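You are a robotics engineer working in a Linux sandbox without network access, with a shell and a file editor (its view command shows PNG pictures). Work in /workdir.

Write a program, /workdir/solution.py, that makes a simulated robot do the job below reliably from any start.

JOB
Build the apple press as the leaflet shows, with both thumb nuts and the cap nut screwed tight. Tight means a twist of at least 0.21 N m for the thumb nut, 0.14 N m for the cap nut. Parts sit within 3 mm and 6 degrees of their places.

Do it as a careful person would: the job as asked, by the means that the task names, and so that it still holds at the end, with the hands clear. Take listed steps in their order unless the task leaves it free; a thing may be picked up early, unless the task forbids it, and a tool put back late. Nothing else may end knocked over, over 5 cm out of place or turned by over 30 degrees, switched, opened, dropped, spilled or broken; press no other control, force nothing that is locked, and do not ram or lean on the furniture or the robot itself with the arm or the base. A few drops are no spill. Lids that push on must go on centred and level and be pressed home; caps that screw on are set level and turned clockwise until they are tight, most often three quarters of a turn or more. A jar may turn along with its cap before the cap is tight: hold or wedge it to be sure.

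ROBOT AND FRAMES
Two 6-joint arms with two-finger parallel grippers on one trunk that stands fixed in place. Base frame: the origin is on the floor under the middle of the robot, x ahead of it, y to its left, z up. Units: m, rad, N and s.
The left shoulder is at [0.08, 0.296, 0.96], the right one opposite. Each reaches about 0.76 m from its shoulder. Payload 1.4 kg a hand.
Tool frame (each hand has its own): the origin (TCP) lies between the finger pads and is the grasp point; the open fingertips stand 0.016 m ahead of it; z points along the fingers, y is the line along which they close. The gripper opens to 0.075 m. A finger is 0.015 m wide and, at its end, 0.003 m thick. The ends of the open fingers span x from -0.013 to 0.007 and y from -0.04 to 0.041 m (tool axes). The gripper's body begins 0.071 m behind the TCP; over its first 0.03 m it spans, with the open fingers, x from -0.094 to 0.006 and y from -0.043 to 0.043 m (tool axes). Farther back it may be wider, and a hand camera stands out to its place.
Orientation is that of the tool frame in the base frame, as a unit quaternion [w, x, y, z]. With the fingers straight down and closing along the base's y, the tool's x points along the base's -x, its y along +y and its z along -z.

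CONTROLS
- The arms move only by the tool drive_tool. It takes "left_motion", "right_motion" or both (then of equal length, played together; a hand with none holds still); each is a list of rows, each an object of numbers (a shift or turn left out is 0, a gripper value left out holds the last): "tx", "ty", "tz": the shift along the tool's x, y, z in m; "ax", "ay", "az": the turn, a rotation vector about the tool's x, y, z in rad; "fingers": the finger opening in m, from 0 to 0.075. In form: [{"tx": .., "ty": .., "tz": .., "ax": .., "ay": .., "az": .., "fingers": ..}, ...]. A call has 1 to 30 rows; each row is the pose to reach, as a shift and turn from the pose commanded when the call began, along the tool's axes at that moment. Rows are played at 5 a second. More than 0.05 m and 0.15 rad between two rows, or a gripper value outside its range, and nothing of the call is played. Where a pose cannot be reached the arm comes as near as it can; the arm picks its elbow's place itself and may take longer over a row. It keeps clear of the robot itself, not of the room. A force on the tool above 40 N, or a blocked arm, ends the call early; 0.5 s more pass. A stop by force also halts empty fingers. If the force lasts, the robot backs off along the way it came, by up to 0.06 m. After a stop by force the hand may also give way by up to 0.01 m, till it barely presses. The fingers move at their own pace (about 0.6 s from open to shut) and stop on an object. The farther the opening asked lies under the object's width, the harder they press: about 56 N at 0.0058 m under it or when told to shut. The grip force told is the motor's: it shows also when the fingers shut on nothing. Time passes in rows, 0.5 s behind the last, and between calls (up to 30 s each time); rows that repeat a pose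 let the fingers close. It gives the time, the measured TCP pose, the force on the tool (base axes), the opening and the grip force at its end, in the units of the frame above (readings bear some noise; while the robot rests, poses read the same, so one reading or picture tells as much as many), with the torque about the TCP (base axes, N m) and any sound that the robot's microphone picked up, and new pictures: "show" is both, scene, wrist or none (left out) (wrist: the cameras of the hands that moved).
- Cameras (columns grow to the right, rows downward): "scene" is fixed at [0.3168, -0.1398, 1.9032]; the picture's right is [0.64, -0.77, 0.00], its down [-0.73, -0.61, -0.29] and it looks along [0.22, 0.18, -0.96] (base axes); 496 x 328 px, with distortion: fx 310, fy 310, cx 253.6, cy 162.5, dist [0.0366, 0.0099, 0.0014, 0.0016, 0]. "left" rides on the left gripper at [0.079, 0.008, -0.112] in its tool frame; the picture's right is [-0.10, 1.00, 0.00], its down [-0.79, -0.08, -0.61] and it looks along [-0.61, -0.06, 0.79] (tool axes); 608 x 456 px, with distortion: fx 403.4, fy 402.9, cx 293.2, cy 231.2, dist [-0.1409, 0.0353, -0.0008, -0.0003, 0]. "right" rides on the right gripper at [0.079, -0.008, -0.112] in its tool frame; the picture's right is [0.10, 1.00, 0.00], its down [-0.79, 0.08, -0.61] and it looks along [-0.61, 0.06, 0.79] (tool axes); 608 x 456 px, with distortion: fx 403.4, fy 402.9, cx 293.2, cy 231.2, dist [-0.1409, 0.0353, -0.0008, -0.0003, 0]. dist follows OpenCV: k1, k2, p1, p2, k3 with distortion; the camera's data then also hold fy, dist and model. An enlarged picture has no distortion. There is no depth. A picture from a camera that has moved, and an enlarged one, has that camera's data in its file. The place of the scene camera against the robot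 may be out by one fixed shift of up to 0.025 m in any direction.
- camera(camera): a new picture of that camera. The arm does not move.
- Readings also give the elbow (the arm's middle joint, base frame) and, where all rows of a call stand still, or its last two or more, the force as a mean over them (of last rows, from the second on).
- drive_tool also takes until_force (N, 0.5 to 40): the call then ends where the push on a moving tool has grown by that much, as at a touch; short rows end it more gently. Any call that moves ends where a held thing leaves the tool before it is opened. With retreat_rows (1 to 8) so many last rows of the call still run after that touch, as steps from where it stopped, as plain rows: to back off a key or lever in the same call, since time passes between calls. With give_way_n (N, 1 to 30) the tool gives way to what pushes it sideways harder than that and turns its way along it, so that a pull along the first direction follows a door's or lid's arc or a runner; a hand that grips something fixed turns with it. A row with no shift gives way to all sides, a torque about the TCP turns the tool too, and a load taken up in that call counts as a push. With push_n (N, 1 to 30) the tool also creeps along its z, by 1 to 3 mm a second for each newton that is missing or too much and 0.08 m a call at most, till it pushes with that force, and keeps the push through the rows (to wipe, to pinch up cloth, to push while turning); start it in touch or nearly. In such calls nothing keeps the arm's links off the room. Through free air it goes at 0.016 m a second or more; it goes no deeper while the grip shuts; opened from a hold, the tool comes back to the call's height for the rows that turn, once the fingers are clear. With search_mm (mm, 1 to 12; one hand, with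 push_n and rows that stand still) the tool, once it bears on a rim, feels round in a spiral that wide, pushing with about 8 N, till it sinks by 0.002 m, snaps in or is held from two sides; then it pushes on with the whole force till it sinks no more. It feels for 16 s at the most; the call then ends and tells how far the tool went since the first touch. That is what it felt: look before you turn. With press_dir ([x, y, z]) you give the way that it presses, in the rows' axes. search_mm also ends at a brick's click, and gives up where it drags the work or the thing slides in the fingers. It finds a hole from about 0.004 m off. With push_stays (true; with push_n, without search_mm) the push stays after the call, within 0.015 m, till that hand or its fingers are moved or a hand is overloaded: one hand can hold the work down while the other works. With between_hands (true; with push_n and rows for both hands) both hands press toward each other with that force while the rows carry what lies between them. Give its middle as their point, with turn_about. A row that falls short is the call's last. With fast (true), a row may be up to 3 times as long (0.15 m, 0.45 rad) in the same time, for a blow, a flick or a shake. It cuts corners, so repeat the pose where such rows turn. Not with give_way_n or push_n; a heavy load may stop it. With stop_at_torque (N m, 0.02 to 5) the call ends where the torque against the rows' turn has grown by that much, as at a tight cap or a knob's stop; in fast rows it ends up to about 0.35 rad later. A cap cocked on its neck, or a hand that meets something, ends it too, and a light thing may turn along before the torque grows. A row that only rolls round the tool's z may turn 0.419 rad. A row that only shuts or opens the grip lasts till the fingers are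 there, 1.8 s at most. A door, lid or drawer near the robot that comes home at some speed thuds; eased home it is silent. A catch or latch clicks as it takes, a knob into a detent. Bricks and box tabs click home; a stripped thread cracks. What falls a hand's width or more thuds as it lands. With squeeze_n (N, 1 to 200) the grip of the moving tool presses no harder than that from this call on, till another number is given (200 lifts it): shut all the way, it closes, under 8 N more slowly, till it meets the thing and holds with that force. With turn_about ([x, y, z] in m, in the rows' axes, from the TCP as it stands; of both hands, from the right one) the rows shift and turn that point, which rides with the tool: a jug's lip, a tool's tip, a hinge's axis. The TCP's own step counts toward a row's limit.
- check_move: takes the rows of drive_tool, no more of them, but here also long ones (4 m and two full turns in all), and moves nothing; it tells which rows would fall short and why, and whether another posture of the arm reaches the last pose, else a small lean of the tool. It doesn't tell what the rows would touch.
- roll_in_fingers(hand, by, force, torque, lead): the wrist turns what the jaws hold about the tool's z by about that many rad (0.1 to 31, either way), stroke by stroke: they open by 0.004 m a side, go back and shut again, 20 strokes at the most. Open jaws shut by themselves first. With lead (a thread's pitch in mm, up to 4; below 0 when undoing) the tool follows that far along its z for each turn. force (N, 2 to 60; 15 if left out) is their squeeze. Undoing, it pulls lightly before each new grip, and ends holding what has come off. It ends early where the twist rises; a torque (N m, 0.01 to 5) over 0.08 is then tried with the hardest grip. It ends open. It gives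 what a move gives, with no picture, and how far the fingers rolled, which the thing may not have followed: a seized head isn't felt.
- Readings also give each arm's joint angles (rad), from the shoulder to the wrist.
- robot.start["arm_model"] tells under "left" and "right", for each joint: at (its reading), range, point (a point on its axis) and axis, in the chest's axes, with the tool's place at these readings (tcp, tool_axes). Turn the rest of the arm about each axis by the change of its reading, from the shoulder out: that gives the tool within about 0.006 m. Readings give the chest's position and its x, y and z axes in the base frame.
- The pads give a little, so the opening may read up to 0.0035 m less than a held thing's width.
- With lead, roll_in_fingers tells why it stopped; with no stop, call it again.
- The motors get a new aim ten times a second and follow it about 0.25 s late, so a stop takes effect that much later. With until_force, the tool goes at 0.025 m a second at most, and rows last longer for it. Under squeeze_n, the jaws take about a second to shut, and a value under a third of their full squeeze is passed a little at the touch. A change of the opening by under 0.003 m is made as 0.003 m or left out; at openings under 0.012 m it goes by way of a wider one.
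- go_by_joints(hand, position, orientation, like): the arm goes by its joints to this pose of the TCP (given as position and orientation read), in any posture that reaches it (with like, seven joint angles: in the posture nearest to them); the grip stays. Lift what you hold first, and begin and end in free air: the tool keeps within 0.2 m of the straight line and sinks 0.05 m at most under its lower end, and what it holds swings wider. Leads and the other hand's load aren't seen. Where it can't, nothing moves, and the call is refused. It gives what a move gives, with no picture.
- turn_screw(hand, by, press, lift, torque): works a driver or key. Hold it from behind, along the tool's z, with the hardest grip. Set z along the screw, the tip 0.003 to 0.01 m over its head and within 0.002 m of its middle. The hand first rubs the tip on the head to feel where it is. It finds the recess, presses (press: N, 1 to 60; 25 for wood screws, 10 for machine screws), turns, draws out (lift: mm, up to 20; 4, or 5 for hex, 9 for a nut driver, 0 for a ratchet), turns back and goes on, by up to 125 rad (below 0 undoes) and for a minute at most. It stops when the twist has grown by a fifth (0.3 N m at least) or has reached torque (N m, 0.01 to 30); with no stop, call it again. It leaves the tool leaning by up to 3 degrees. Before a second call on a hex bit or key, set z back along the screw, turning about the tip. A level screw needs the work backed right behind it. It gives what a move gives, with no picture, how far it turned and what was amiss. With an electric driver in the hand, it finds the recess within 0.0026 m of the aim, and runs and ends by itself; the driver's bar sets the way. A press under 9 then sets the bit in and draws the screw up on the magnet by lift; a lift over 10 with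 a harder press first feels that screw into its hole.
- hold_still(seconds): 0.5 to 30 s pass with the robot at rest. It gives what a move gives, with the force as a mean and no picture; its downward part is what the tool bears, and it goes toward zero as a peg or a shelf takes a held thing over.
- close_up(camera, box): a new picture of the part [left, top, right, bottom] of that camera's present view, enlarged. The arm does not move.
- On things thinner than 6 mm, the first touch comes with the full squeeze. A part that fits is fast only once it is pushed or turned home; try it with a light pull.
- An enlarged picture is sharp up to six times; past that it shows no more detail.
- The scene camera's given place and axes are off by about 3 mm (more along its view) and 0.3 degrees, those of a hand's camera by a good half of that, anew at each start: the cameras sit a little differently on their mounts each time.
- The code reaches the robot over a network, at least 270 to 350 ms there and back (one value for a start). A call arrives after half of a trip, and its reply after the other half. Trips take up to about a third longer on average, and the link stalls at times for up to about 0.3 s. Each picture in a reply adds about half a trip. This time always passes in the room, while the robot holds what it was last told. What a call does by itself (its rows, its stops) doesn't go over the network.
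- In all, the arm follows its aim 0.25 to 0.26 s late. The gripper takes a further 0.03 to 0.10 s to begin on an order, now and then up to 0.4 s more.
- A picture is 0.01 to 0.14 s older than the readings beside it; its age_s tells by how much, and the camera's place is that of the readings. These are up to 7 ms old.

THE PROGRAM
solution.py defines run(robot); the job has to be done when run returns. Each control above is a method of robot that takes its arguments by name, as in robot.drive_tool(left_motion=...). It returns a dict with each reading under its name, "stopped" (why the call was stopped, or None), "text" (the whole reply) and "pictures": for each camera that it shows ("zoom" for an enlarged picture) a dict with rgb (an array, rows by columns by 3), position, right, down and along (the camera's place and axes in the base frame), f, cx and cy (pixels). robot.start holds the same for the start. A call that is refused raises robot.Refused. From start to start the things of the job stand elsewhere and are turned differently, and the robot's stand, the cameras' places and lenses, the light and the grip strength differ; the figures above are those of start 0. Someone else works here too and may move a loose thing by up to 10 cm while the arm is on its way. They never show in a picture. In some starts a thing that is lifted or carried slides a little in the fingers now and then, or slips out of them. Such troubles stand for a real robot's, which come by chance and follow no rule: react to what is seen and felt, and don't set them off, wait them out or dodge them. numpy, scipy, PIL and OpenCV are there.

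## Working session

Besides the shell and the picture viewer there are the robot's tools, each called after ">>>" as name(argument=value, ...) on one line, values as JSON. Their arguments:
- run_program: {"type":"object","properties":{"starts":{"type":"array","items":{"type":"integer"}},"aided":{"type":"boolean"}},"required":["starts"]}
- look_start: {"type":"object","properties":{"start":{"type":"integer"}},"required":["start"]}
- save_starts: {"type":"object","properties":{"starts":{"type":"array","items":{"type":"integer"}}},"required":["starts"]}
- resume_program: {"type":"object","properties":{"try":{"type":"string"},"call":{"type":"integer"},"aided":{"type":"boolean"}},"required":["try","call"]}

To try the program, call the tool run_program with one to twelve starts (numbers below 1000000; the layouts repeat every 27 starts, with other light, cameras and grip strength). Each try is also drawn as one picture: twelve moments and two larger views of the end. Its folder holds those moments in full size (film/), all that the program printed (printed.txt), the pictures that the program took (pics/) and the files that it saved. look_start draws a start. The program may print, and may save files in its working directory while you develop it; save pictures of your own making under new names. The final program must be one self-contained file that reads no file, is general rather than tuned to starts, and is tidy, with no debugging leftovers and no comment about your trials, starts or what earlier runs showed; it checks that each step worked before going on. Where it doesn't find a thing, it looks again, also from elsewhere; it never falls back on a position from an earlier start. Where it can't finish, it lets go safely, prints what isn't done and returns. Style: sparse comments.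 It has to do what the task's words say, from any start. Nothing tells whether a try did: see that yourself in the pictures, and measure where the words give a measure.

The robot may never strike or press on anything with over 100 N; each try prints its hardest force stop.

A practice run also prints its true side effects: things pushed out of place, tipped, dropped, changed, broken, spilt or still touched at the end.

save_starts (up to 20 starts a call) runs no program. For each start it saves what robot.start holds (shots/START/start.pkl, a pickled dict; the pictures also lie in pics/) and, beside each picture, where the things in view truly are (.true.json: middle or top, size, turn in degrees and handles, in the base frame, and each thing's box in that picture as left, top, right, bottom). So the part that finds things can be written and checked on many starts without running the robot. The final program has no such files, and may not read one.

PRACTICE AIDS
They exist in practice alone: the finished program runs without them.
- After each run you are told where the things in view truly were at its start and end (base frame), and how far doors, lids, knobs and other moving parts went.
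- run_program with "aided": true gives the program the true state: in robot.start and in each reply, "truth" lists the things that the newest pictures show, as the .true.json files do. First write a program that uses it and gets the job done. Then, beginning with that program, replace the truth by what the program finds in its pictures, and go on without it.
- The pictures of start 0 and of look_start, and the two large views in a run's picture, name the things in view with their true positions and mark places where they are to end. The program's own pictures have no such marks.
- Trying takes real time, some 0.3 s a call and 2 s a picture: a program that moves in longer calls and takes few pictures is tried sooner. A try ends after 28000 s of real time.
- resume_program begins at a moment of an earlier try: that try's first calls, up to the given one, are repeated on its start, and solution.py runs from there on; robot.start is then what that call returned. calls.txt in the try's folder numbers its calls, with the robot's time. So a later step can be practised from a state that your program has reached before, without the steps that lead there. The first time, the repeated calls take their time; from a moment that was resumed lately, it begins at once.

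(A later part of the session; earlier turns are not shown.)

>>> run_program(starts=[112,113,114,115,116,117,118,119,120,121,122,123])

```text
start 112: the program ran to its end; ended at 1510 s after 675 calls; force stops 0; side effects: none; picture: runs/043_start112/film.png
truly, at the start (base frame, m): press stand middle [0.619, 0.008, 0.846], turned -82.0 degrees; socket ring middle [0.718, -0.226, 0.75], turned -101.0 degrees; oak stave middle [0.471, 0.368, 0.805], turned -102.0 degrees; oak stave middle [0.54, 0.353, 0.805], turned -102.0 degrees; oak stave middle [0.461, 0.319, 0.805], turned -102.0 degrees; oak stave middle [0.529, 0.304, 0.805], turned -102.0 degrees; oak stave middle [0.519, 0.255, 0.805], turned -102.0 degrees; oak stave middle [0.45, 0.27, 0.805], turned -102.0 degrees; oak stave middle [0.44, 0.221, 0.805], turned -102.0 degrees; oak stave middle [0.508, 0.206, 0.805], turned -102.0 degrees; basket hoop middle [0.72, -0.407, 0.753], turned -118.0 degrees; pressing plate middle [0.451, -0.209, 0.774], turned -91.0 degrees; press beam middle [0.681, 0.298, 0.808], turned -80.0 degrees; hand wheel middle [0.444, -0.366, 0.747], turned -81.0 degrees; thumb nut middle [0.538, -0.219, 0.748], turned -70.0 degrees; thumb nut middle [0.598, -0.195, 0.748], turned -106.0 degrees
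truly, at the end (base frame, m): press stand middle [0.49, -0.005, 0.846], turned -85.0 degrees; socket ring middle [0.501, -0.003, 0.79], turned -85.0 degrees; oak stave middle [0.465, -0.047, 0.835], turned -129.0 degrees; oak stave middle [0.545, -0.04, 0.835], turned 141.0 degrees; oak stave middle [0.496, 0.053, 0.835], turned -84.0 degrees; oak stave middle [0.558, 0.002, 0.835], turned -175.0 degrees; oak stave middle [0.507, -0.059, 0.835], turned -85.0 degrees; oak stave middle [0.445, -0.009, 0.835], turned -174.0 degrees; oak stave middle [0.457, 0.032, 0.835], turned 141.0 degrees; oak stave middle [0.537, 0.041, 0.835], turned -130.0 degrees; basket hoop middle [0.501, -0.004, 0.887], turned -85.0 degrees; pressing plate middle [0.501, -0.003, 0.835], turned -71.0 degrees; press beam middle [0.501, -0.004, 0.943], turned -85.0 degrees; hand wheel middle [0.501, -0.004, 0.982], turned 2.0 degrees; thumb nut middle [0.493, 0.094, 0.951], turned 89.0 degrees; thumb nut middle [0.511, -0.101, 0.951], turned 55.0 degrees
[395] 799s SETBACK the fingers met something at the thumb nut drive
[675] 1510s END clear real 3094

start 113: the program ran to its end; ended at 1572 s after 708 calls; force stops 0; side effects: none; picture: runs/043_start113/film.png
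truly, at the start (base frame, m): press stand middle [0.555, -0.007, 0.846], turned -94.0 degrees; socket ring middle [0.601, -0.227, 0.75], turned -97.0 degrees; oak stave middle [0.423, 0.337, 0.805], turned -99.0 degrees; oak stave middle [0.492, 0.326, 0.805], turned -99.0 degrees; oak stave middle [0.415, 0.288, 0.805], turned -99.0 degrees; oak stave middle [0.484, 0.277, 0.805], turned -99.0 degrees; oak stave middle [0.476, 0.227, 0.805], turned -99.0 degrees; oak stave middle [0.407, 0.239, 0.805], turned -99.0 degrees; oak stave middle [0.399, 0.189, 0.805], turned -99.0 degrees; oak stave middle [0.468, 0.178, 0.805], turned -99.0 degrees; basket hoop middle [0.549, -0.448, 0.753], turned -101.0 degrees; pressing plate middle [0.357, -0.134, 0.774], turned -87.0 degrees; press beam middle [0.647, 0.295, 0.808], turned -83.0 degrees; hand wheel middle [0.385, -0.34, 0.747], turned -72.0 degrees; thumb nut middle [0.447, -0.214, 0.748], turned -78.0 degrees; thumb nut middle [0.49, -0.27, 0.748], turned -90.0 degrees
truly, at the end (base frame, m): press stand middle [0.49, -0.009, 0.846], turned -91.0 degrees; socket ring middle [0.501, -0.009, 0.79], turned -46.0 degrees; oak stave middle [0.46, -0.048, 0.835], turned -136.0 degrees; oak stave middle [0.54, -0.048, 0.835], turned 134.0 degrees; oak stave middle [0.444, -0.008, 0.835], turned 179.0 degrees; oak stave middle [0.5, -0.065, 0.835], turned -91.0 degrees; oak stave middle [0.542, 0.031, 0.835], turned -136.0 degrees; oak stave middle [0.461, 0.032, 0.835], turned -46.0 degrees; oak stave middle [0.501, 0.048, 0.835], turned -91.0 degrees; oak stave middle [0.558, -0.009, 0.835], turned 179.0 degrees; basket hoop middle [0.501, -0.009, 0.887], turned -46.0 degrees; pressing plate middle [0.5, -0.009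, 0.835], turned -88.0 degrees; press beam middle [0.501, -0.009, 0.943], turned -91.0 degrees; hand wheel middle [0.501, -0.008, 0.982], turned -1.0 degrees; thumb nut middle [0.504, 0.089, 0.951], turned 110.0 degrees; thumb nut middle [0.5, -0.107, 0.951], turned 100.0 degrees
REFUSED go_by_joints it found no way there; nothing moved
[675] 1510s   wheel [0.1, -0.2, -0.1, -0.1, 0.2, 6.4]
[708] 1572s END clear real 3318

start 114: the program ran to its end; ended at 1579 s after 695 calls; force stops 0; side effects: none; picture: runs/043_start114/film.png
truly, at the start (base frame, m): press stand middle [0.55, 0.013, 0.846], turned -82.0 degrees; socket ring middle [0.667, -0.218, 0.75], turned -90.0 degrees; oak stave middle [0.404, 0.369, 0.805], turned -105.0 degrees; oak stave middle [0.472, 0.351, 0.805], turned -105.0 degrees; oak stave middle [0.391, 0.321, 0.805], turned -105.0 degrees; oak stave middle [0.459, 0.303, 0.805], turned -105.0 degrees; oak stave middle [0.446, 0.254, 0.805], turned -105.0 degrees; oak stave middle [0.378, 0.272, 0.805], turned -105.0 degrees; oak stave middle [0.366, 0.224, 0.805], turned -105.0 degrees; oak stave middle [0.433, 0.206, 0.805], turned -105.0 degrees; basket hoop middle [0.648, -0.405, 0.753], turned -124.0 degrees; pressing plate middle [0.37, -0.193, 0.774], turned -73.0 degrees; press beam middle [0.723, 0.257, 0.808], turned -90.0 degrees; hand wheel middle [0.39, -0.342, 0.747], turned -78.0 degrees; thumb nut middle [0.514, -0.213, 0.748], turned -84.0 degrees; thumb nut middle [0.545, -0.266, 0.748], turned -74.0 degrees
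truly, at the end (base frame, m): press stand middle [0.489, 0.004, 0.846], turned -83.0 degrees; socket ring middle [0.5, 0.006, 0.79], turned -83.0 degrees; oak stave middle [0.465, -0.039, 0.835], turned -127.0 degrees; oak stave middle [0.545, -0.029, 0.835], turned 142.0 degrees; oak stave middle [0.492, 0.062, 0.835], turned -83.0 degrees; oak stave middle [0.556, 0.013, 0.835], turned -173.0 degrees; oak stave middle [0.507, -0.05, 0.835], turned -82.0 degrees; oak stave middle [0.443, -0.001, 0.835], turned -171.0 degrees; oak stave middle [0.454, 0.04, 0.835], turned 142.0 degrees; oak stave middle [0.534, 0.051, 0.835], turned -128.0 degrees; basket hoop middle [0.499, 0.006, 0.887], turned -83.0 degrees; pressing plate middle [0.5, 0.005, 0.835], turned -65.0 degrees; press beam middle [0.5, 0.006, 0.943], turned -83.0 degrees; hand wheel middle [0.5, 0.005, 0.982], turned 7.0 degrees; thumb nut middle [0.488, 0.103, 0.951], turned 77.0 degrees; cap nut middle [0.5, 0.006, 1.001], turned 128.0 degrees
[332] 699s SETBACK the beam is not where it was reach
[656] 1500s   wheel [0.2, -0.0, -0.4, -0.1, -0.1, 8.1]
[695] 1579s END clear real 3264

start 115: the program ran to its end; ended at 1513 s after 653 calls; force stops 0; side effects: none; picture: runs/043_start115/film.png
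truly, at the start (base frame, m): press stand middle [0.603, -0.019, 0.846], turned -90.0 degrees; socket ring middle [0.667, -0.221, 0.75], turned -90.0 degrees; oak stave middle [0.448, 0.339, 0.805], turned -91.0 degrees; oak stave middle [0.518, 0.338, 0.805], turned -91.0 degrees; oak stave middle [0.447, 0.289, 0.805], turned -91.0 degrees; oak stave middle [0.517, 0.288, 0.805], turned -91.0 degrees; oak stave middle [0.516, 0.238, 0.805], turned -91.0 degrees; oak stave middle [0.446, 0.239, 0.805], turned -91.0 degrees; oak stave middle [0.445, 0.189, 0.805], turned -91.0 degrees; oak stave middle [0.515, 0.188, 0.805], turned -91.0 degrees; basket hoop middle [0.689, -0.433, 0.753], turned -134.0 degrees; pressing plate middle [0.42, -0.169, 0.774], turned -104.0 degrees; press beam middle [0.672, 0.259, 0.808], turned -121.0 degrees; hand wheel middle [0.442, -0.361, 0.747], turned -75.0 degrees; thumb nut middle [0.555, -0.214, 0.748], turned -88.0 degrees; thumb nut middle [0.553, -0.287, 0.748], turned -97.0 degrees
truly, at the end (base frame, m): press stand middle [0.501, -0.006, 0.846], turned -92.0 degrees; socket ring middle [0.513, -0.006, 0.79], turned -92.0 degrees; oak stave middle [0.456, -0.004, 0.835], turned 179.0 degrees; oak stave middle [0.511, -0.063, 0.835], turned -92.0 degrees; oak stave middle [0.474, 0.035, 0.835], turned -47.0 degrees; oak stave middle [0.554, 0.033, 0.835], turned -137.0 degrees; oak stave middle [0.569, -0.007, 0.835], turned -2.0 degrees; oak stave middle [0.515, 0.051, 0.835], turned -92.0 degrees; oak stave middle [0.471, -0.045, 0.835], turned -137.0 degrees; oak stave middle [0.551, -0.047, 0.835], turned -47.0 degrees; basket hoop middle [0.511, -0.006, 0.887], turned -92.0 degrees; pressing plate middle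 [0.512, -0.007, 0.835], turned -90.0 degrees; press beam middle [0.512, -0.007, 0.943], turned -92.0 degrees; hand wheel middle [0.512, -0.007, 0.982], turned -3.0 degrees; thumb nut middle [0.517, 0.091, 0.951], turned 64.0 degrees; thumb nut middle [0.51, -0.104, 0.951], turned 81.0 degrees
REFUSED go_by_joints it found no way there; nothing moved
[564] 1270s   placed wheel [-0.1, 0.0, -0.2, -0.2, 0.2, -4.0]
[653] 1513s END clear real 3197

start 116: the program ran to its end; ended at 1665 s after 738 calls; force stops 0; side effects: none; picture: runs/043_start116/film.png
truly, at the start (base frame, m): press stand middle [0.655, -0.052, 0.846], turned -77.0 degrees; socket ring middle [0.664, -0.299, 0.75], turned -78.0 degrees; oak stave middle [0.444, 0.287, 0.805], turned -77.0 degrees; oak stave middle [0.512, 0.303, 0.805], turned -77.0 degrees; oak stave middle [0.455, 0.239, 0.805], turned -77.0 degrees; oak stave middle [0.523, 0.254, 0.805], turned -77.0 degrees; oak stave middle [0.534, 0.205, 0.805], turned -77.0 degrees; oak stave middle [0.466, 0.19, 0.805], turned -77.0 degrees; oak stave middle [0.477, 0.141, 0.805], turned -77.0 degrees; oak stave middle [0.545, 0.157, 0.805], turned -77.0 degrees; basket hoop middle [0.684, -0.493, 0.753], turned -70.0 degrees; pressing plate middle [0.409, -0.227, 0.774], turned -94.0 degrees; press beam middle [0.696, 0.256, 0.808], turned -113.0 degrees; hand wheel middle [0.438, -0.39, 0.747], turned -70.0 degrees; thumb nut middle [0.45, -0.124, 0.748], turned -120.0 degrees; thumb nut middle [0.524, -0.251, 0.748], turned -107.0 degrees
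truly, at the end (base frame, m): press stand middle [0.491, -0.011, 0.846], turned -95.0 degrees; socket ring middle [0.502, -0.013, 0.79], turned -50.0 degrees; oak stave middle [0.465, 0.031, 0.835], turned -50.0 degrees; oak stave middle [0.546, 0.024, 0.835], turned -140.0 degrees; oak stave middle [0.446, -0.007, 0.835], turned 175.0 degrees; oak stave middle [0.498, -0.068, 0.835], turned -95.0 degrees; oak stave middle [0.559, -0.018, 0.835], turned -5.0 degrees; oak stave middle [0.508, 0.044, 0.835], turned -95.0 degrees; oak stave middle [0.459, -0.048, 0.835], turned -140.0 degrees; oak stave middle [0.539, -0.056, 0.835], turned -51.0 degrees; basket hoop middle [0.501, -0.013, 0.887], turned -50.0 degrees; pressing plate middle [0.502, -0.014, 0.835], turned -56.0 degrees; press beam middle [0.502, -0.012, 0.943], turned -95.0 degrees; hand wheel middle [0.502, -0.013, 0.982], turned -6.0 degrees; thumb nut middle [0.512, 0.085, 0.951], turned -11.0 degrees; thumb nut middle [0.494, -0.11, 0.951], turned 81.0 degrees
[343] 704s   placed plate [-2.4, -0.4, -0.1, -0.0, 0.0, 0.0]
[564] 1262s SETBACK the wheel is not where it was reach
[703] 1593s   wheel [0.1, -0.1, -0.2, -0.2, 0.2, 7.1]
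[738] 1665s END clear real 3688

start 117: the program ran to its end; ended at 1727 s after 808 calls; force stops 0; side effects: none; picture: runs/043_start117/film.png
truly, at the start (base frame, m): press stand middle [0.609, 0.035, 0.846], turned -88.0 degrees; socket ring middle [0.658, -0.185, 0.75], turned -99.0 degrees; oak stave middle [0.45, 0.363, 0.805], turned -105.0 degrees; oak stave middle [0.518, 0.345, 0.805], turned -105.0 degrees; oak stave middle [0.437, 0.314, 0.805], turned -105.0 degrees; oak stave middle [0.505, 0.297, 0.805], turned -105.0 degrees; oak stave middle [0.492, 0.248, 0.805], turned -105.0 degrees; oak stave middle [0.425, 0.266, 0.805], turned -105.0 degrees; oak stave middle [0.412, 0.218, 0.805], turned -105.0 degrees; oak stave middle [0.48, 0.2, 0.805], turned -105.0 degrees; basket hoop middle [0.726, -0.355, 0.753], turned -79.0 degrees; pressing plate middle [0.448, -0.15, 0.774], turned -92.0 degrees; press beam middle [0.619, 0.369, 0.808], turned -87.0 degrees; hand wheel middle [0.438, -0.29, 0.747], turned -70.0 degrees; thumb nut middle [0.41, -0.06, 0.748], turned -61.0 degrees; thumb nut middle [0.542, -0.193, 0.748], turned -101.0 degrees
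truly, at the end (base frame, m): press stand middle [0.518, 0.017, 0.846], turned -81.0 degrees; socket ring middle [0.528, 0.019, 0.79], turned -81.0 degrees; oak stave middle [0.495, -0.027, 0.835], turned -126.0 degrees; oak stave middle [0.574, -0.015, 0.835], turned 144.0 degrees; oak stave middle [0.52, 0.075, 0.835], turned -81.0 degrees; oak stave middle [0.584, 0.028, 0.835], turned -171.0 degrees; oak stave middle [0.537, -0.037, 0.835], turned -81.0 degrees; oak stave middle [0.473, 0.01, 0.835], turned -171.0 degrees; oak stave middle [0.482, 0.052, 0.835], turned 144.0 degrees; basket hoop middle [0.528, 0.018, 0.887], turned 9.0 degrees; pressing plate middle [0.528, 0.018, 0.835], turned -84.0 degrees; press beam middle [0.53, 0.019, 0.943], turned -81.0 degrees; hand wheel middle [0.531, 0.019, 0.982], turned 9.0 degrees; thumb nut middle [0.514, 0.115, 0.951], turned 101.0 degrees; thumb nut middle [0.544, -0.078, 0.951], turned 51.0 degrees; cap nut middle [0.53, 0.019, 1.001], turned 127.0 degrees
[394] 785s   placed beam [1.8, 0.9, 1.6, -0.2, -0.3, 0.3]
[453] 899s SETBACK the fingers met something at the thumb nut drive
[776] 1670s   wheel [0.0, -0.0, -0.2, -0.0, -0.1, 7.0]
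[808] 1726s END clear real 3790

start 118: the program ran to its end; ended at 1808 s after 810 calls; force stops 0; side effects: none; picture: runs/043_start118/film.png
truly, at the start (base frame, m): press stand middle [0.615, 0.006, 0.846], turned -93.0 degrees; socket ring middle [0.663, -0.213, 0.75], turned -77.0 degrees; oak stave middle [0.382, 0.369, 0.805], turned -101.0 degrees; oak stave middle [0.451, 0.356, 0.805], turned -101.0 degrees; oak stave middle [0.373, 0.32, 0.805], turned -101.0 degrees; oak stave middle [0.442, 0.307, 0.805], turned -101.0 degrees; oak stave middle [0.433, 0.258, 0.805], turned -101.0 degrees; oak stave middle [0.364, 0.271, 0.805], turned -101.0 degrees; oak stave middle [0.355, 0.222, 0.805], turned -101.0 degrees; oak stave middle [0.423, 0.209, 0.805], turned -101.0 degrees; basket hoop middle [0.677, -0.395, 0.753], turned -82.0 degrees; pressing plate middle [0.402, -0.148, 0.774], turned -81.0 degrees; press beam middle [0.61, 0.306, 0.808], turned -114.0 degrees; hand wheel middle [0.391, -0.338, 0.747], turned -80.0 degrees; thumb nut middle [0.524, -0.193, 0.748], turned -112.0 degrees; thumb nut middle [0.482, -0.256, 0.748], turned -90.0 degrees
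truly, at the end (base frame, m): press stand middle [0.487, 0.008, 0.846], turned -90.0 degrees; socket ring middle [0.498, 0.008, 0.79], turned -45.0 degrees; oak stave middle [0.457, -0.031, 0.835], turned -135.0 degrees; oak stave middle [0.538, -0.032, 0.835], turned 134.0 degrees; oak stave middle [0.498, 0.066, 0.835], turned -90.0 degrees; oak stave middle [0.555, 0.009, 0.835], turned 180.0 degrees; oak stave middle [0.497, -0.048, 0.835], turned -90.0 degrees; oak stave middle [0.44, 0.009, 0.835], turned 180.0 degrees; oak stave middle [0.459, 0.048, 0.835], turned -45.0 degrees; basket hoop middle [0.498, 0.008, 0.887], turned -90.0 degrees; pressing plate middle [0.498, 0.008, 0.835], turned -83.0 degrees; press beam middle [0.498, 0.008, 0.943], turned -90.0 degrees; hand wheel middle [0.497, 0.009, 0.982], turned 0.0 degrees; thumb nut middle [0.499, 0.106, 0.951], turned 57.0 degrees; thumb nut middle [0.498, -0.09, 0.951], turned 90.0 degrees; cap nut middle [0.498, 0.008, 1.001], turned 139.0 degrees
[47] 95s SETBACK the fingers met something at the stand haul
[60] 135s SETBACK the ring is not where it was reach
[173] 393s SETBACK no free way approach
[321] 718s SETBACK the right arm fell short approach
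[359] 796s   placed hoop [-2.1, -0.4, -0.0, -0.1, 0.0, -0.6]
[776] 1742s   wheel [-0.2, -0.0, -0.1, -0.1, -0.6, 6.7]
[810] 1807s END clear real 3728

start 119: the program ran to its end; ended at 1568 s after 674 calls; force stops 0; side effects: none; picture: runs/043_start119/film.png
truly, at the start (base frame, m): press stand middle [0.616, 0.041, 0.846], turned -90.0 degrees; socket ring middle [0.696, -0.207, 0.75], turned -80.0 degrees; oak stave middle [0.417, 0.368, 0.805], turned -96.0 degrees; oak stave middle [0.487, 0.36, 0.805], turned -96.0 degrees; oak stave middle [0.412, 0.318, 0.805], turned -96.0 degrees; oak stave middle [0.482, 0.31, 0.805], turned -96.0 degrees; oak stave middle [0.476, 0.261, 0.805], turned -96.0 degrees; oak stave middle [0.407, 0.268, 0.805], turned -96.0 degrees; oak stave middle [0.401, 0.218, 0.805], turned -96.0 degrees; oak stave middle [0.471, 0.211, 0.805], turned -96.0 degrees; basket hoop middle [0.722, -0.388, 0.753], turned -113.0 degrees; pressing plate middle [0.432, -0.128, 0.774], turned -90.0 degrees; press beam middle [0.728, 0.313, 0.808], turned -101.0 degrees; hand wheel middle [0.441, -0.321, 0.747], turned -75.0 degrees; thumb nut middle [0.554, -0.147, 0.748], turned -79.0 degrees; thumb nut middle [0.531, -0.212, 0.748], turned -113.0 degrees
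truly, at the end (base frame, m): press stand middle [0.5, 0.026, 0.846], turned -84.0 degrees; socket ring middle [0.511, 0.028, 0.79], turned -38.0 degrees; oak stave middle [0.476, -0.016, 0.835], turned -128.0 degrees; oak stave middle [0.555, -0.007, 0.835], turned 142.0 degrees; oak stave middle [0.504, 0.084, 0.835], turned -83.0 degrees; oak stave middle [0.567, 0.035, 0.835], turned -173.0 degrees; oak stave middle [0.546, 0.072, 0.835], turned -128.0 degrees; oak stave middle [0.466, 0.063, 0.835], turned -38.0 degrees; oak stave middle [0.454, 0.022, 0.835], turned -173.0 degrees; oak stave middle [0.517, -0.027, 0.835], turned -83.0 degrees; basket hoop middle [0.509, 0.028, 0.887], turned -83.0 degrees; pressing plate middle [0.511, 0.027, 0.835], turned -101.0 degrees; press beam middle [0.51, 0.028, 0.943], turned -84.0 degrees; hand wheel middle [0.51, 0.027, 0.982], turned 3.0 degrees; thumb nut middle [0.5, 0.125, 0.951], turned 77.0 degrees; thumb nut middle [0.522, -0.07, 0.951], turned 43.0 degrees
[301] 646s   placed hoop [-1.3, 1.0, -0.2, 0.0, -0.0, -0.3]
[674] 1568s END clear real 3358

start 120: the program ran to its end; ended at 1670 s after 710 calls; force stops 0; side effects: none; picture: runs/043_start120/film.png
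truly, at the start (base frame, m): press stand middle [0.586, 0.003, 0.846], turned -89.0 degrees; socket ring middle [0.66, -0.245, 0.75], turned -91.0 degrees; oak stave middle [0.506, 0.349, 0.805], turned -117.0 degrees; oak stave middle [0.568, 0.317, 0.805], turned -117.0 degrees; oak stave middle [0.483, 0.304, 0.805], turned -117.0 degrees; oak stave middle [0.545, 0.273, 0.805], turned -117.0 degrees; oak stave middle [0.523, 0.228, 0.805], turned -117.0 degrees; oak stave middle [0.46, 0.26, 0.805], turned -117.0 degrees; oak stave middle [0.438, 0.215, 0.805], turned -117.0 degrees; oak stave middle [0.5, 0.183, 0.805], turned -117.0 degrees; basket hoop middle [0.695, -0.395, 0.753], turned -91.0 degrees; pressing plate middle [0.426, -0.191, 0.774], turned -62.0 degrees; press beam middle [0.756, 0.293, 0.808], turned -70.0 degrees; hand wheel middle [0.429, -0.343, 0.747], turned -72.0 degrees; thumb nut middle [0.536, -0.205, 0.748], turned -87.0 degrees; thumb nut middle [0.543, -0.291, 0.748], turned -103.0 degrees
truly, at the end (base frame, m): press stand middle [0.497, 0.0, 0.846], turned -90.0 degrees; socket ring middle [0.508, 0.001, 0.79], turned -89.0 degrees; oak stave middle [0.468, -0.04, 0.835], turned -134.0 degrees; oak stave middle [0.549, -0.039, 0.835], turned 135.0 degrees; oak stave middle [0.507, 0.058, 0.835], turned -89.0 degrees; oak stave middle [0.565, 0.001, 0.835], turned -179.0 degrees; oak stave middle [0.509, -0.055, 0.835], turned -89.0 degrees; oak stave middle [0.467, 0.04, 0.835], turned 136.0 degrees; oak stave middle [0.451, 0.0, 0.835], turned -179.0 degrees; basket hoop middle [0.507, 0.001, 0.887], turned -44.0 degrees; pressing plate middle [0.507, 0.001, 0.835], turned -61.0 degrees; press beam middle [0.508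, 0.0, 0.943], turned -90.0 degrees; hand wheel middle [0.507, 0.001, 0.982], turned 2.0 degrees; thumb nut middle [0.508, 0.098, 0.951], turned 66.0 degrees; thumb nut middle [0.51, -0.098, 0.951], turned 75.0 degrees; cap nut middle [0.508, 0.0, 1.001], turned 135.0 degrees
REFUSED go_by_joints it found no way there; nothing moved
REFUSED go_by_joints it found no way there; nothing moved
[237] 501s SETBACK the stave is not where it was follow
[408] 886s SETBACK the thumb nut is not where it was reach
[710] 1670s END clear real 3415

start 121: the program ran to its end; ended at 1628 s after 698 calls; force stops 0; side effects: none; picture: runs/043_start121/film.png
truly, at the start (base frame, m): press stand middle [0.655, -0.006, 0.846], turned -101.0 degrees; socket ring middle [0.659, -0.233, 0.75], turned -94.0 degrees; oak stave middle [0.431, 0.351, 0.805], turned -82.0 degrees; oak stave middle [0.501, 0.361, 0.805], turned -82.0 degrees; oak stave middle [0.438, 0.302, 0.805], turned -82.0 degrees; oak stave middle [0.508, 0.312, 0.805], turned -82.0 degrees; oak stave middle [0.515, 0.262, 0.805], turned -82.0 degrees; oak stave middle [0.445, 0.252, 0.805], turned -82.0 degrees; oak stave middle [0.452, 0.203, 0.805], turned -82.0 degrees; oak stave middle [0.522, 0.213, 0.805], turned -82.0 degrees; basket hoop middle [0.665, -0.405, 0.753], turned -84.0 degrees; pressing plate middle [0.44, -0.168, 0.774], turned -77.0 degrees; press beam middle [0.64, 0.304, 0.808], turned -93.0 degrees; hand wheel middle [0.449, -0.362, 0.747], turned -86.0 degrees; thumb nut middle [0.534, -0.216, 0.748], turned -96.0 degrees; thumb nut middle [0.554, -0.278, 0.748], turned -82.0 degrees
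truly, at the end (base frame, m): press stand middle [0.478, -0.013, 0.846], turned -94.0 degrees; socket ring middle [0.489, -0.013, 0.79], turned -94.0 degrees; oak stave middle [0.451, 0.03, 0.835], turned -49.0 degrees; oak stave middle [0.432, -0.009, 0.835], turned 176.0 degrees; oak stave middle [0.485, -0.07, 0.835], turned -93.0 degrees; oak stave middle [0.545, -0.017, 0.835], turned -4.0 degrees; oak stave middle [0.493, 0.044, 0.835], turned -94.0 degrees; oak stave middle [0.446, -0.05, 0.835], turned -139.0 degrees; oak stave middle [0.526, -0.056, 0.835], turned -49.0 degrees; basket hoop middle [0.488, -0.014, 0.887], turned -4.0 degrees; pressing plate middle [0.488, -0.014, 0.835], turned -80.0 degrees; press beam middle [0.489, -0.013, 0.943], turned -94.0 degrees; hand wheel middle [0.488, -0.013, 0.982], turned -4.0 degrees; thumb nut middle [0.497, 0.084, 0.951], turned 61.0 degrees; thumb nut middle [0.482, -0.111, 0.951], turned 92.0 degrees; cap nut middle [0.489, -0.013, 1.001], turned 129.0 degrees
REFUSED go_by_joints it found no way there; nothing moved
[276] 595s SETBACK the hoop is not where it was reach
[664] 1565s   wheel [-0.1, -0.0, -0.2, -0.0, -0.1, 7.3]
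[698] 1628s END clear real 3445

start 122: the program ran to its end; ended at 1581 s after 707 calls; force stops 0; side effects: none; picture: runs/043_start122/film.png
truly, at the start (base frame, m): press stand middle [0.616, -0.036, 0.846], turned -86.0 degrees; socket ring middle [0.67, -0.269, 0.75], turned -105.0 degrees; oak stave middle [0.461, 0.291, 0.805], turned -88.0 degrees; oak stave middle [0.531, 0.294, 0.805], turned -88.0 degrees; oak stave middle [0.463, 0.241, 0.805], turned -88.0 degrees; oak stave middle [0.533, 0.244, 0.805], turned -88.0 degrees; oak stave middle [0.535, 0.194, 0.805], turned -88.0 degrees; oak stave middle [0.465, 0.191, 0.805], turned -88.0 degrees; oak stave middle [0.467, 0.141, 0.805], turned -88.0 degrees; oak stave middle [0.537, 0.144, 0.805], turned -88.0 degrees; basket hoop middle [0.691, -0.441, 0.753], turned -98.0 degrees; pressing plate middle [0.432, -0.202, 0.774], turned -106.0 degrees; press beam middle [0.667, 0.254, 0.808], turned -122.0 degrees; hand wheel middle [0.434, -0.407, 0.747], turned -72.0 degrees; thumb nut middle [0.549, -0.203, 0.748], turned -96.0 degrees; thumb nut middle [0.55, -0.267, 0.748], turned -86.0 degrees
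truly, at the end (base frame, m): press stand middle [0.494, -0.007, 0.846], turned -98.0 degrees; socket ring middle [0.505, -0.008, 0.79], turned -98.0 degrees; oak stave middle [0.47, 0.037, 0.835], turned -53.0 degrees; oak stave middle [0.55, 0.026, 0.835], turned -143.0 degrees; oak stave middle [0.448, 0.0, 0.835], turned 172.0 degrees; oak stave middle [0.498, -0.064, 0.835], turned -97.0 degrees; oak stave middle [0.561, -0.015, 0.835], turned -8.0 degrees; oak stave middle [0.512, 0.048, 0.835], turned -97.0 degrees; oak stave middle [0.46, -0.042, 0.835], turned -142.0 degrees; oak stave middle [0.54, -0.053, 0.835], turned -53.0 degrees; basket hoop middle [0.504, -0.008, 0.887], turned -53.0 degrees; pressing plate middle [0.505, -0.009, 0.835], turned -100.0 degrees; press beam middle [0.506, -0.008, 0.943], turned -97.0 degrees; hand wheel middle [0.506, -0.009, 0.982], turned -7.0 degrees; thumb nut middle [0.519, 0.089, 0.951], turned 101.0 degrees; thumb nut middle [0.493, -0.106, 0.951], turned 84.0 degrees
[668] 1502s   wheel [-0.1, 0.1, -0.2, -0.2, 0.1, 6.2]
[707] 1581s END clear real 3291

start 123: the program ran to its end; ended at 1652 s after 722 calls; force stops 0; side effects: none; picture: runs/043_start123/film.png
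truly, at the start (base frame, m): press stand middle [0.615, 0.002, 0.846], turned -81.0 degrees; socket ring middle [0.689, -0.231, 0.75], turned -80.0 degrees; oak stave middle [0.463, 0.356, 0.805], turned -117.0 degrees; oak stave middle [0.526, 0.325, 0.805], turned -117.0 degrees; oak stave middle [0.441, 0.312, 0.805], turned -117.0 degrees; oak stave middle [0.503, 0.28, 0.805], turned -117.0 degrees; oak stave middle [0.481, 0.236, 0.805], turned -117.0 degrees; oak stave middle [0.418, 0.267, 0.805], turned -117.0 degrees; oak stave middle [0.396, 0.222, 0.805], turned -117.0 degrees; oak stave middle [0.458, 0.191, 0.805], turned -117.0 degrees; basket hoop middle [0.656, -0.44, 0.753], turned -117.0 degrees; pressing plate middle [0.375, -0.153, 0.774], turned -95.0 degrees; press beam middle [0.666, 0.289, 0.808], turned -87.0 degrees; hand wheel middle [0.378, -0.365, 0.747], turned -68.0 degrees; thumb nut middle [0.461, -0.154, 0.748], turned -67.0 degrees; thumb nut middle [0.534, -0.192, 0.748], turned -124.0 degrees
truly, at the end (base frame, m): press stand middle [0.48, 0.004, 0.846], turned -88.0 degrees; socket ring middle [0.491, 0.004, 0.79], turned -43.0 degrees; oak stave middle [0.451, -0.037, 0.835], turned -133.0 degrees; oak stave middle [0.532, -0.034, 0.835], turned 137.0 degrees; oak stave middle [0.489, 0.061, 0.835], turned -88.0 degrees; oak stave middle [0.548, 0.006, 0.835], turned -179.0 degrees; oak stave middle [0.492, -0.052, 0.835], turned -88.0 degrees; oak stave middle [0.434, 0.003, 0.835], turned -178.0 degrees; oak stave middle [0.45, 0.043, 0.835], turned -43.0 degrees; oak stave middle [0.53, 0.046, 0.835], turned -134.0 degrees; basket hoop middle [0.49, 0.004, 0.887], turned -44.0 degrees; pressing plate middle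 [0.491, 0.004, 0.835], turned -106.0 degrees; press beam middle [0.491, 0.004, 0.943], turned -89.0 degrees; hand wheel middle [0.491, 0.004, 0.982], turned 1.0 degrees; thumb nut middle [0.489, 0.102, 0.951], turned 120.0 degrees; thumb nut middle [0.494, -0.094, 0.951], turned 42.0 degrees
[340] 711s   placed plate [-3.0, -1.0, -0.2, -0.1, -0.1, -0.0]
[687] 1585s   wheel [0.2, 0.0, -0.1, -0.0, 0.1, 7.2]
[722] 1652s END clear real 3447
```

```bash
cd /workdir; for r in runs/043_*; do echo == $r; grep -E "STEP (nut|cap|clear)|twist|proof" $r/notes.txt | tr -d '[],' | awk '/STEP/{if(l)print l; l=$4; next} /twist/{l=l" | "$5($0~/torque/?"T":"")} /proof/{l=l" p"$5} END{print l}' | grep -v clear| cut -c1-250; done; grep -h hauled runs/043*/notes.txt
```

```text
== runs/043_start112
nut1 | 109 | 129 | 129 | 60T p0.53
nut2 | 59 | 129 | 106T p0.34 p0.56
cap | 89 | 86T p0.09 p0.13 p0.12 p0.15 p0.1 | 74T p0.58
== runs/043_start113
nut1 | 129 | 129 | 126T p0.18 p0.39 p0.57
nut2 | 109 | 130 | 130 | 37T p0.29 p0.44 p0.5
cap | 89 | 91T p0.1 p0.09 p0.13 p0.16 p0.09 | 110 | 109 | 64T p0.82 | 9T p0.71
== runs/043_start114
nut1 | 89 | 129 | 94T p0.2 p0.42 p0.45 p0.69
nut2 | 59 | 129 | 82T p0.35 p0.29 p0.41 p0.75
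cap | 79 | 109 | 109 | 22T p0.17 p0.37 p0.78 | 22T p0.19 p0.4 p0.75
== runs/043_start115
nut1 | 109 | 129 | 129 | 129 | 129 | 29T p0.47 p0.85
nut2 | 49 | 129 | 129 | 90T p0.36 p0.53
cap | 89 | 109 | 109 | 49T p0.78
== runs/043_start116
nut1 | 129 | 129 | 129 | 39T p0.41 p0.59
nut2 | 119 | 130 | 130 | 129 | 28T p0.32 p0.22 p0.44 p0.69
cap | 90 | 109 | 109 | 110 | 109 | 74T p0.16 p0.33 p0.54 | 28T p0.36 p0.22 p0.39 p0.64
== runs/043_start117
nut1 | 89 | 119 | 104T p0.1 p0.12 p0.11 p0.14 p0.18 | 108T p0.12 p0.14 p0.15 p0.16 p0.13 | 69T p0.34 p0.6
nut2 | 109 | 129 | 129 | 129 | 34T p0.52
cap | 59 | 89 | 89 | 74T p0.13 p0.44 | 50T p0.22 p0.46
== runs/043_start118
nut1 | 109 | 129 | 129 | 60T p0.66
nut2 | 129 | 129 | 129 | 43T p0.02 p0.41 p0.66
cap | 89 | 109 | 109 | 109 | 74T p0.24 p0.45 | 50T p0.21 p0.45
== runs/043_start119
nut1 | 89 | 129 | 128 | 129 | 55T p0.36 p0.21 p0.63
nut2 | 50 | 129 | 115T p0.12 p0.23 p0.32 p0.54
cap | 69 | 96T p0.07 p0.11 p0.12 p0.1 p0.11 | 109 | 88T p0.34 p0.27 p0.42
== runs/043_start120
nut1 | 89 | 129 | 129 | 129 | 129 | 41T p0.17 p0.48 p0.66
nut2 | 49 | 124T p0.49
cap | 69 | 109 | 109 | 81T p0.32 p0.63
== runs/043_start121
nut1 | 109 | 129 | 129 | 24T p0.54
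nut2 | 69 | 129 | 129 | 129 | 37T p0.37 p0.69
cap | 69 | 109 | 109 | 109 | 109 | 109 | 71T p0.06 p0.32 p0.55 | 7T p0.24 p0.35 p0.52
== runs/043_start122
nut1 | 89 | 106T p0.12 p0.08 p0.15 p0.1 p0.1 | 129 | 129 | 25T p0.14 p0.17 p0.3 p0.37 p0.59
nut2 | 90 | 129 | 129 | 129 | 82T p0.31 p0.55
cap | 69 | 99 | 100 | 67T p0.44 | 12T p0.33 p0.76
== runs/043_start123
nut1 | 109 | 129 | 129 | 32T p0.23 p0.39 p0.56
nut2 | 129 | 124T p0.41 p0.51
cap | 89 | 109 | 109 | 109 | 80T p0.3 p0.3 p0.44 | 17T p0.38 p0.65
[41] 92s hauled [-9.6, 1.6, 5.3, 0.2, -3.1, 0.9] False
[45] 98s hauled [-7.8, -2.5, 3.9, -0.1, -2.7, -0.8] False
[46] 91s hauled [-6.9, 1.7, 5.8, 0.2, -2.5, 0.8] False
[40] 91s hauled [-15.7, 0.1, 8.1, 0.2, -3.7, -0.9] False
[44] 97s hauled [-19.1, -0.9, 9.3, 0.5, -4.8, 2.0] False
[56] 125s hauled [-10.5, -1.7, 6.4, -0.6, -3.0, -1.7] False
[40] 87s hauled [-22.8, -0.6, 9.5, -0.2, -4.7, -1.5] False
[51] 112s hauled [-12.1, 1.6, 5.2, -0.2, -3.2, 0.4] False
[54] 120s hauled [0.3, -3.0, 1.8, -0.7, -1.4, -1.7] False
[37] 88s hauled [-15.9, -2.3, 6.7, -0.1, -4.4, -1.5] False
[37] 86s hauled [-12.6, 2.2, 6.7, 0.1, -3.3, 0.7] False
[43] 99s hauled [6.4, -2.0, -0.6, 0.8, 2.0, 2.4] True
[40] 89s hauled [-14.9, 4.3, 8.8, 0.4, -4.4, 1.4] False
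[40] 88s hauled [-0.4, 2.2, 1.2, 0.6, -2.0, 1.6] False
```

```bash
cd /workdir; cat tmp/n.sh; tmp/n.sh 043_start112 383 402 | cut -c1-190; echo; tmp/n.sh 043_start117 445 455 | cut -c1-190
```

```text
#!/bin/bash
# n.sh RUN FROM [TO]
awk -v a=$2 -v b=${3:-99999} '{n=substr($1,2,length($1)-2)+0; if (n>=a && n<=b) print}' /workdir/runs/$1*/notes.txt | grep -v 'proposal\|None stops so far' | sed 's/ [0-9.]*s$//; s/, / /g; s/  */ /g' | cut -c1-170
[384] 779s see right f1413 thumb nut: n=305 q=0.76 s=1.2 ok [-0.1 0.4 1.3 0.3 -0.3 0.0]
[387] 784s see right f1427 thumb nut: n=311 q=0.76 s=1.6 ok [0.3 -0.7 -0.4 0.3 -0.0 -0.1]
[388] 787s reach miss [ 0.6 -0.1 3.4] [0.6 -0.2 -0.5]
[390] 790s reach miss [ 0.9 -0.1 3.5] [0.6 -0.2 -0.6]
[392] 793s reach miss [ 0.8 -0.2 3.7] [0.6 -0.2 -0.6]
[395] 799s SETBACK the fingers met something at the thumb nut drive
[397] 808s screw right thumb nut pitch 48 88.48629463727326 -41.513705362726746
[399] 815s see right f1362 thumb nut: n=297 q=0.74 s=1.2 ok [0.8 -0.9 0.5 0.4 -0.2 -0.1]
[400] 819s reach miss [0.9 1. 4. ] [0.1 -0.1 -0.7]
[401] 821s reach miss [ 0.4 -0. 1.3] [0.4 -0.2 -0.9]

[446] 886s see right f1447 stand: n=12 q=0.70 s=1.9 BAD [1.5 0.9 0.1 0.0 0.1 -0.0]
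[446] 886s see right f1447 thumb nut: n=321 q=0.72 s=2.0 ok [0.8 -0.3 0.1 -0.1 -0.1 -0.0]
[447] 889s reach miss [-2.4 0.7 1.3] [-0.3 0.0 0.2]
[448] 891s reach miss [0.8 1.2 5.2] [0.3 -0.3 -0.5]
[449] 893s reach miss [-1.3 0.8 2.7] [0.4 -0.3 -0.7]
[453] 899s SETBACK the fingers met something at the thumb nut drive
```

```bash
cd /workdir; tmp/n.sh 043_start118 166 186 | grep -v "see " | cut -c1-190; echo; tmp/n.sh 043_start118 314 345 | grep -v "see " | cut -c1-220; echo; tmp/n.sh 043_start117 350 396 | grep -v "see \|nudge" | cut -c1-150
```

```text
[166] 370s error [-0.7 0.0 -0.2 0.3 0.0 0.8] sd [0.277 0.302 0.244 0.177 0.144 0.259]
[166] 370s placed stave [-0.7 0.0 -0.2 0.3 0.0 0.8]
[166] 370s STEP stave4
[166] 370s plan left stave cost 4.6 pitch 25 width 14.0 [0. 0. 0.087]
[169] 380s reach miss [-0.3 0.9 1.3] [-0.0 -0.1 0.1]
[170] 381s closed 13.2 of 14.0
[173] 393s SETBACK no free way approach
[174] 408s stand by -0.96 [np.float64(1.73) np.float64(1.69) np.float64(1.67) np.float64(1.67)]
[177] 413s error [-0.3 1.5 38.8 0.4 -0.6 -0.3] sd [0.231 0.199 0.21 0.121 0.134 0.239]
[181] 418s error [0.9 5.9 29.0 1.6 -0.2 -0.2] sd [0.221 0.18 0.192 0.114 0.121 0.183]
[181] 418s trim [0.2 -0.9 0.0 -0.5 -0.0 -0.2] at 12.7
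[182] 421s nudge [ 0. 0. 0. -3. 0. -3.2] [ 0. 0.2 -1.1 -5.4 0. -7.7]
[182] 421s trim [-0.2 1.0 0.0 -0.2 0.1 -0.6] at 13.4
[183] 423s nudge [0. 0. 0. 3.5 0. 4.5] [ 0. 0. 2. -1.1 0. 0. ]
[183] 423s trim [-0.3 0.8 0.0 -0.2 0.1 -0.6] at 12.9
[184] 425s swung to 8.3 0.5 [-0.6 -1.7 9.2 -1.1 0.2 -0.6]
[185] 427s lowered to 0.0 2 [-0.2 -2.1 -0.6 -0.4 0.0 0.1]

[315] 701s reach miss [ 0.2 -1.4 1.5] [-0.1 -0.1 0.3]
[316] 703s closed 2.4 of 2.8
[321] 718s SETBACK the right arm fell short approach
[324] 730s lowered to 0.0 2 [-1.7 0.8 -0.1 0.1 0.3 -0.2]
[328] 739s plan right hoop cost 2.3 pitch 40 width 2.8 [0. 0.063 0.025]
[333] 751s reach miss [0.9 0.5 3.4] [0.1 -0.5 0.0]
[334] 753s reach miss [1.9 1. 1.8] [0.2 -0.8 -0.1]
[335] 755s reach miss [0.6 1.4 0.9] [0.1 -1.0 -0.1]
[336] 756s closed 2.4 of 2.8
[340] 768s stand by -0.6 [np.float64(0.85) np.float64(0.4) np.float64(0.36) np.float64(0.18)]
[343] 773s error [-1.6 -0.1 20.0 -0.2 1.9 -0.1] sd [0.355 0.361 0.169 0.137 0.145 0.241]

[351] 709s stand by -0.62 [np.float64(0.96) np.float64(0.94) np.float64(0.92) np.float64(0.87)]
[354] 713s error [-3.3 0.3 120.6 -0.2 0.4 0.2] sd [0.198 0.178 0.154 0.108 0.13 2.104]
[358] 718s error [0.3 0.2 111.7 0.3 -0.7 -0.2] sd [0.177 0.151 0.15 0.096 0.122 2.154]
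[358] 718s trim [-0.4 -0.2 -0.0 -0.1 0.3 -0.2] at 9.7
[359] 721s swung to 94.0 0.5 [-1.6 -0.6 91.1 -0.6 1.3 -0.2]
[363] 726s error [0.4 0.9 11.2 0.3 -0.8 -0.0] sd [1.748 1.124 1.026 0.763 1.307 2.224]
[363] 726s trim [-2.0 -0.3 -0.0 -0.1 0.2 -0.0] at 10.2
[364] 729s trim [-0.6 -0.1 -0.0 -0.2 -0.2 0.2] at 10.7
[365] 731s swung to 1.0 1 [-0.5 -0.3 1.0 -0.2 -0.2 0.2]
[370] 736s error [-1.1 -0.3 -0.2 0.1 0.1 -0.0] sd [0.34 0.304 0.201 0.157 0.149 1. ]
[370] 736s placed plate [-1.1 -0.3 -0.2 0.1 0.1 -0.0]
[370] 736s STEP beam
[370] 736s plan left beam cost 0.6 pitch 40 width 15.8 [0. 0. 0.034]
[375] 748s reach miss [-2.3 -0.8 -0.3] [0.3 0.4 -0.3]
[376] 749s closed 15.1 of 15.8
[379] 762s stand by -0.62 [np.float64(0.62) np.float64(0.59) np.float64(0.52) np.float64(0.45)]
[382] 766s error [8.7 -3.8 57.3 -0.1 -0.0 -1.0] sd [0.173 0.273 0.173 0.249 0.073 0.166]
[386] 772s error [-0.5 2.1 46.7 1.8 -1.6 0.3] sd [0.149 0.247 0.156 0.213 0.071 0.153]
[386] 772s trim [-0.6 2.3 0.0 0.2 -0.2 0.4] at 19.7
[387] 775s trim [-0.7 -0.5 0.0 -0.2 -0.3 0.0] at 16.3
[388] 777s swung to 19.0 0.5 [-0.8 -0.4 9.7 -1.6 0.9 0.1]
[389] 780s lowered to 0.0 8 [-1.1 -0.3 -0.5 0.0 0.2 -0.0]
[394] 785s error [1.8 0.9 1.6 -0.2 -0.3 0.3] sd [0.33 0.371 0.277 0.312 0.141 0.182]
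[394] 785s placed beam [1.8 0.9 1.6 -0.2 -0.3 0.3]
[394] 785s plan left beam cost 0.6 pitch 48 width 15.8 [0. 0. 0.034]
```

```bash
cd /workdir && cat build.sh && ./build.sh final && python tmp/undef.py | grep -v "unused local"; awk 'length>120' solution.py; wc solution.py; ls
```

```text
#!/bin/bash
# build.sh [extra files]: development build; build.sh final: the program alone
cd /workdir
if [ "$1" = final ]; then cat src/*.py | grep -v '# dev$' | python -c "
import re,sys
s=sys.stdin.read()
s=re.sub(r'\n+(# -{20,})', r'\n\n\n\1', s); s=re.sub(r'\n{4,}', '\n\n\n', s); s=re.sub(r'(# -{20,} [^\n]*)\n+(class |def )', r'\1\n\n\2', s)
sys.stdout.write(s.rstrip()+'\n')" > solution.py; else (echo "__name__='sol'"; cat src/*.py "$@" dev/wrap.py) > solution.py; fi
python -c "import ast;ast.parse(open('/workdir/solution.py').read())"
unused top ['run']
unused methods []
unread attrs []
  2786  15725 129397 solution.py
bak
build.sh
dev
go.sh
pics
runs
shots
solution.py
src
start0
tmp
```

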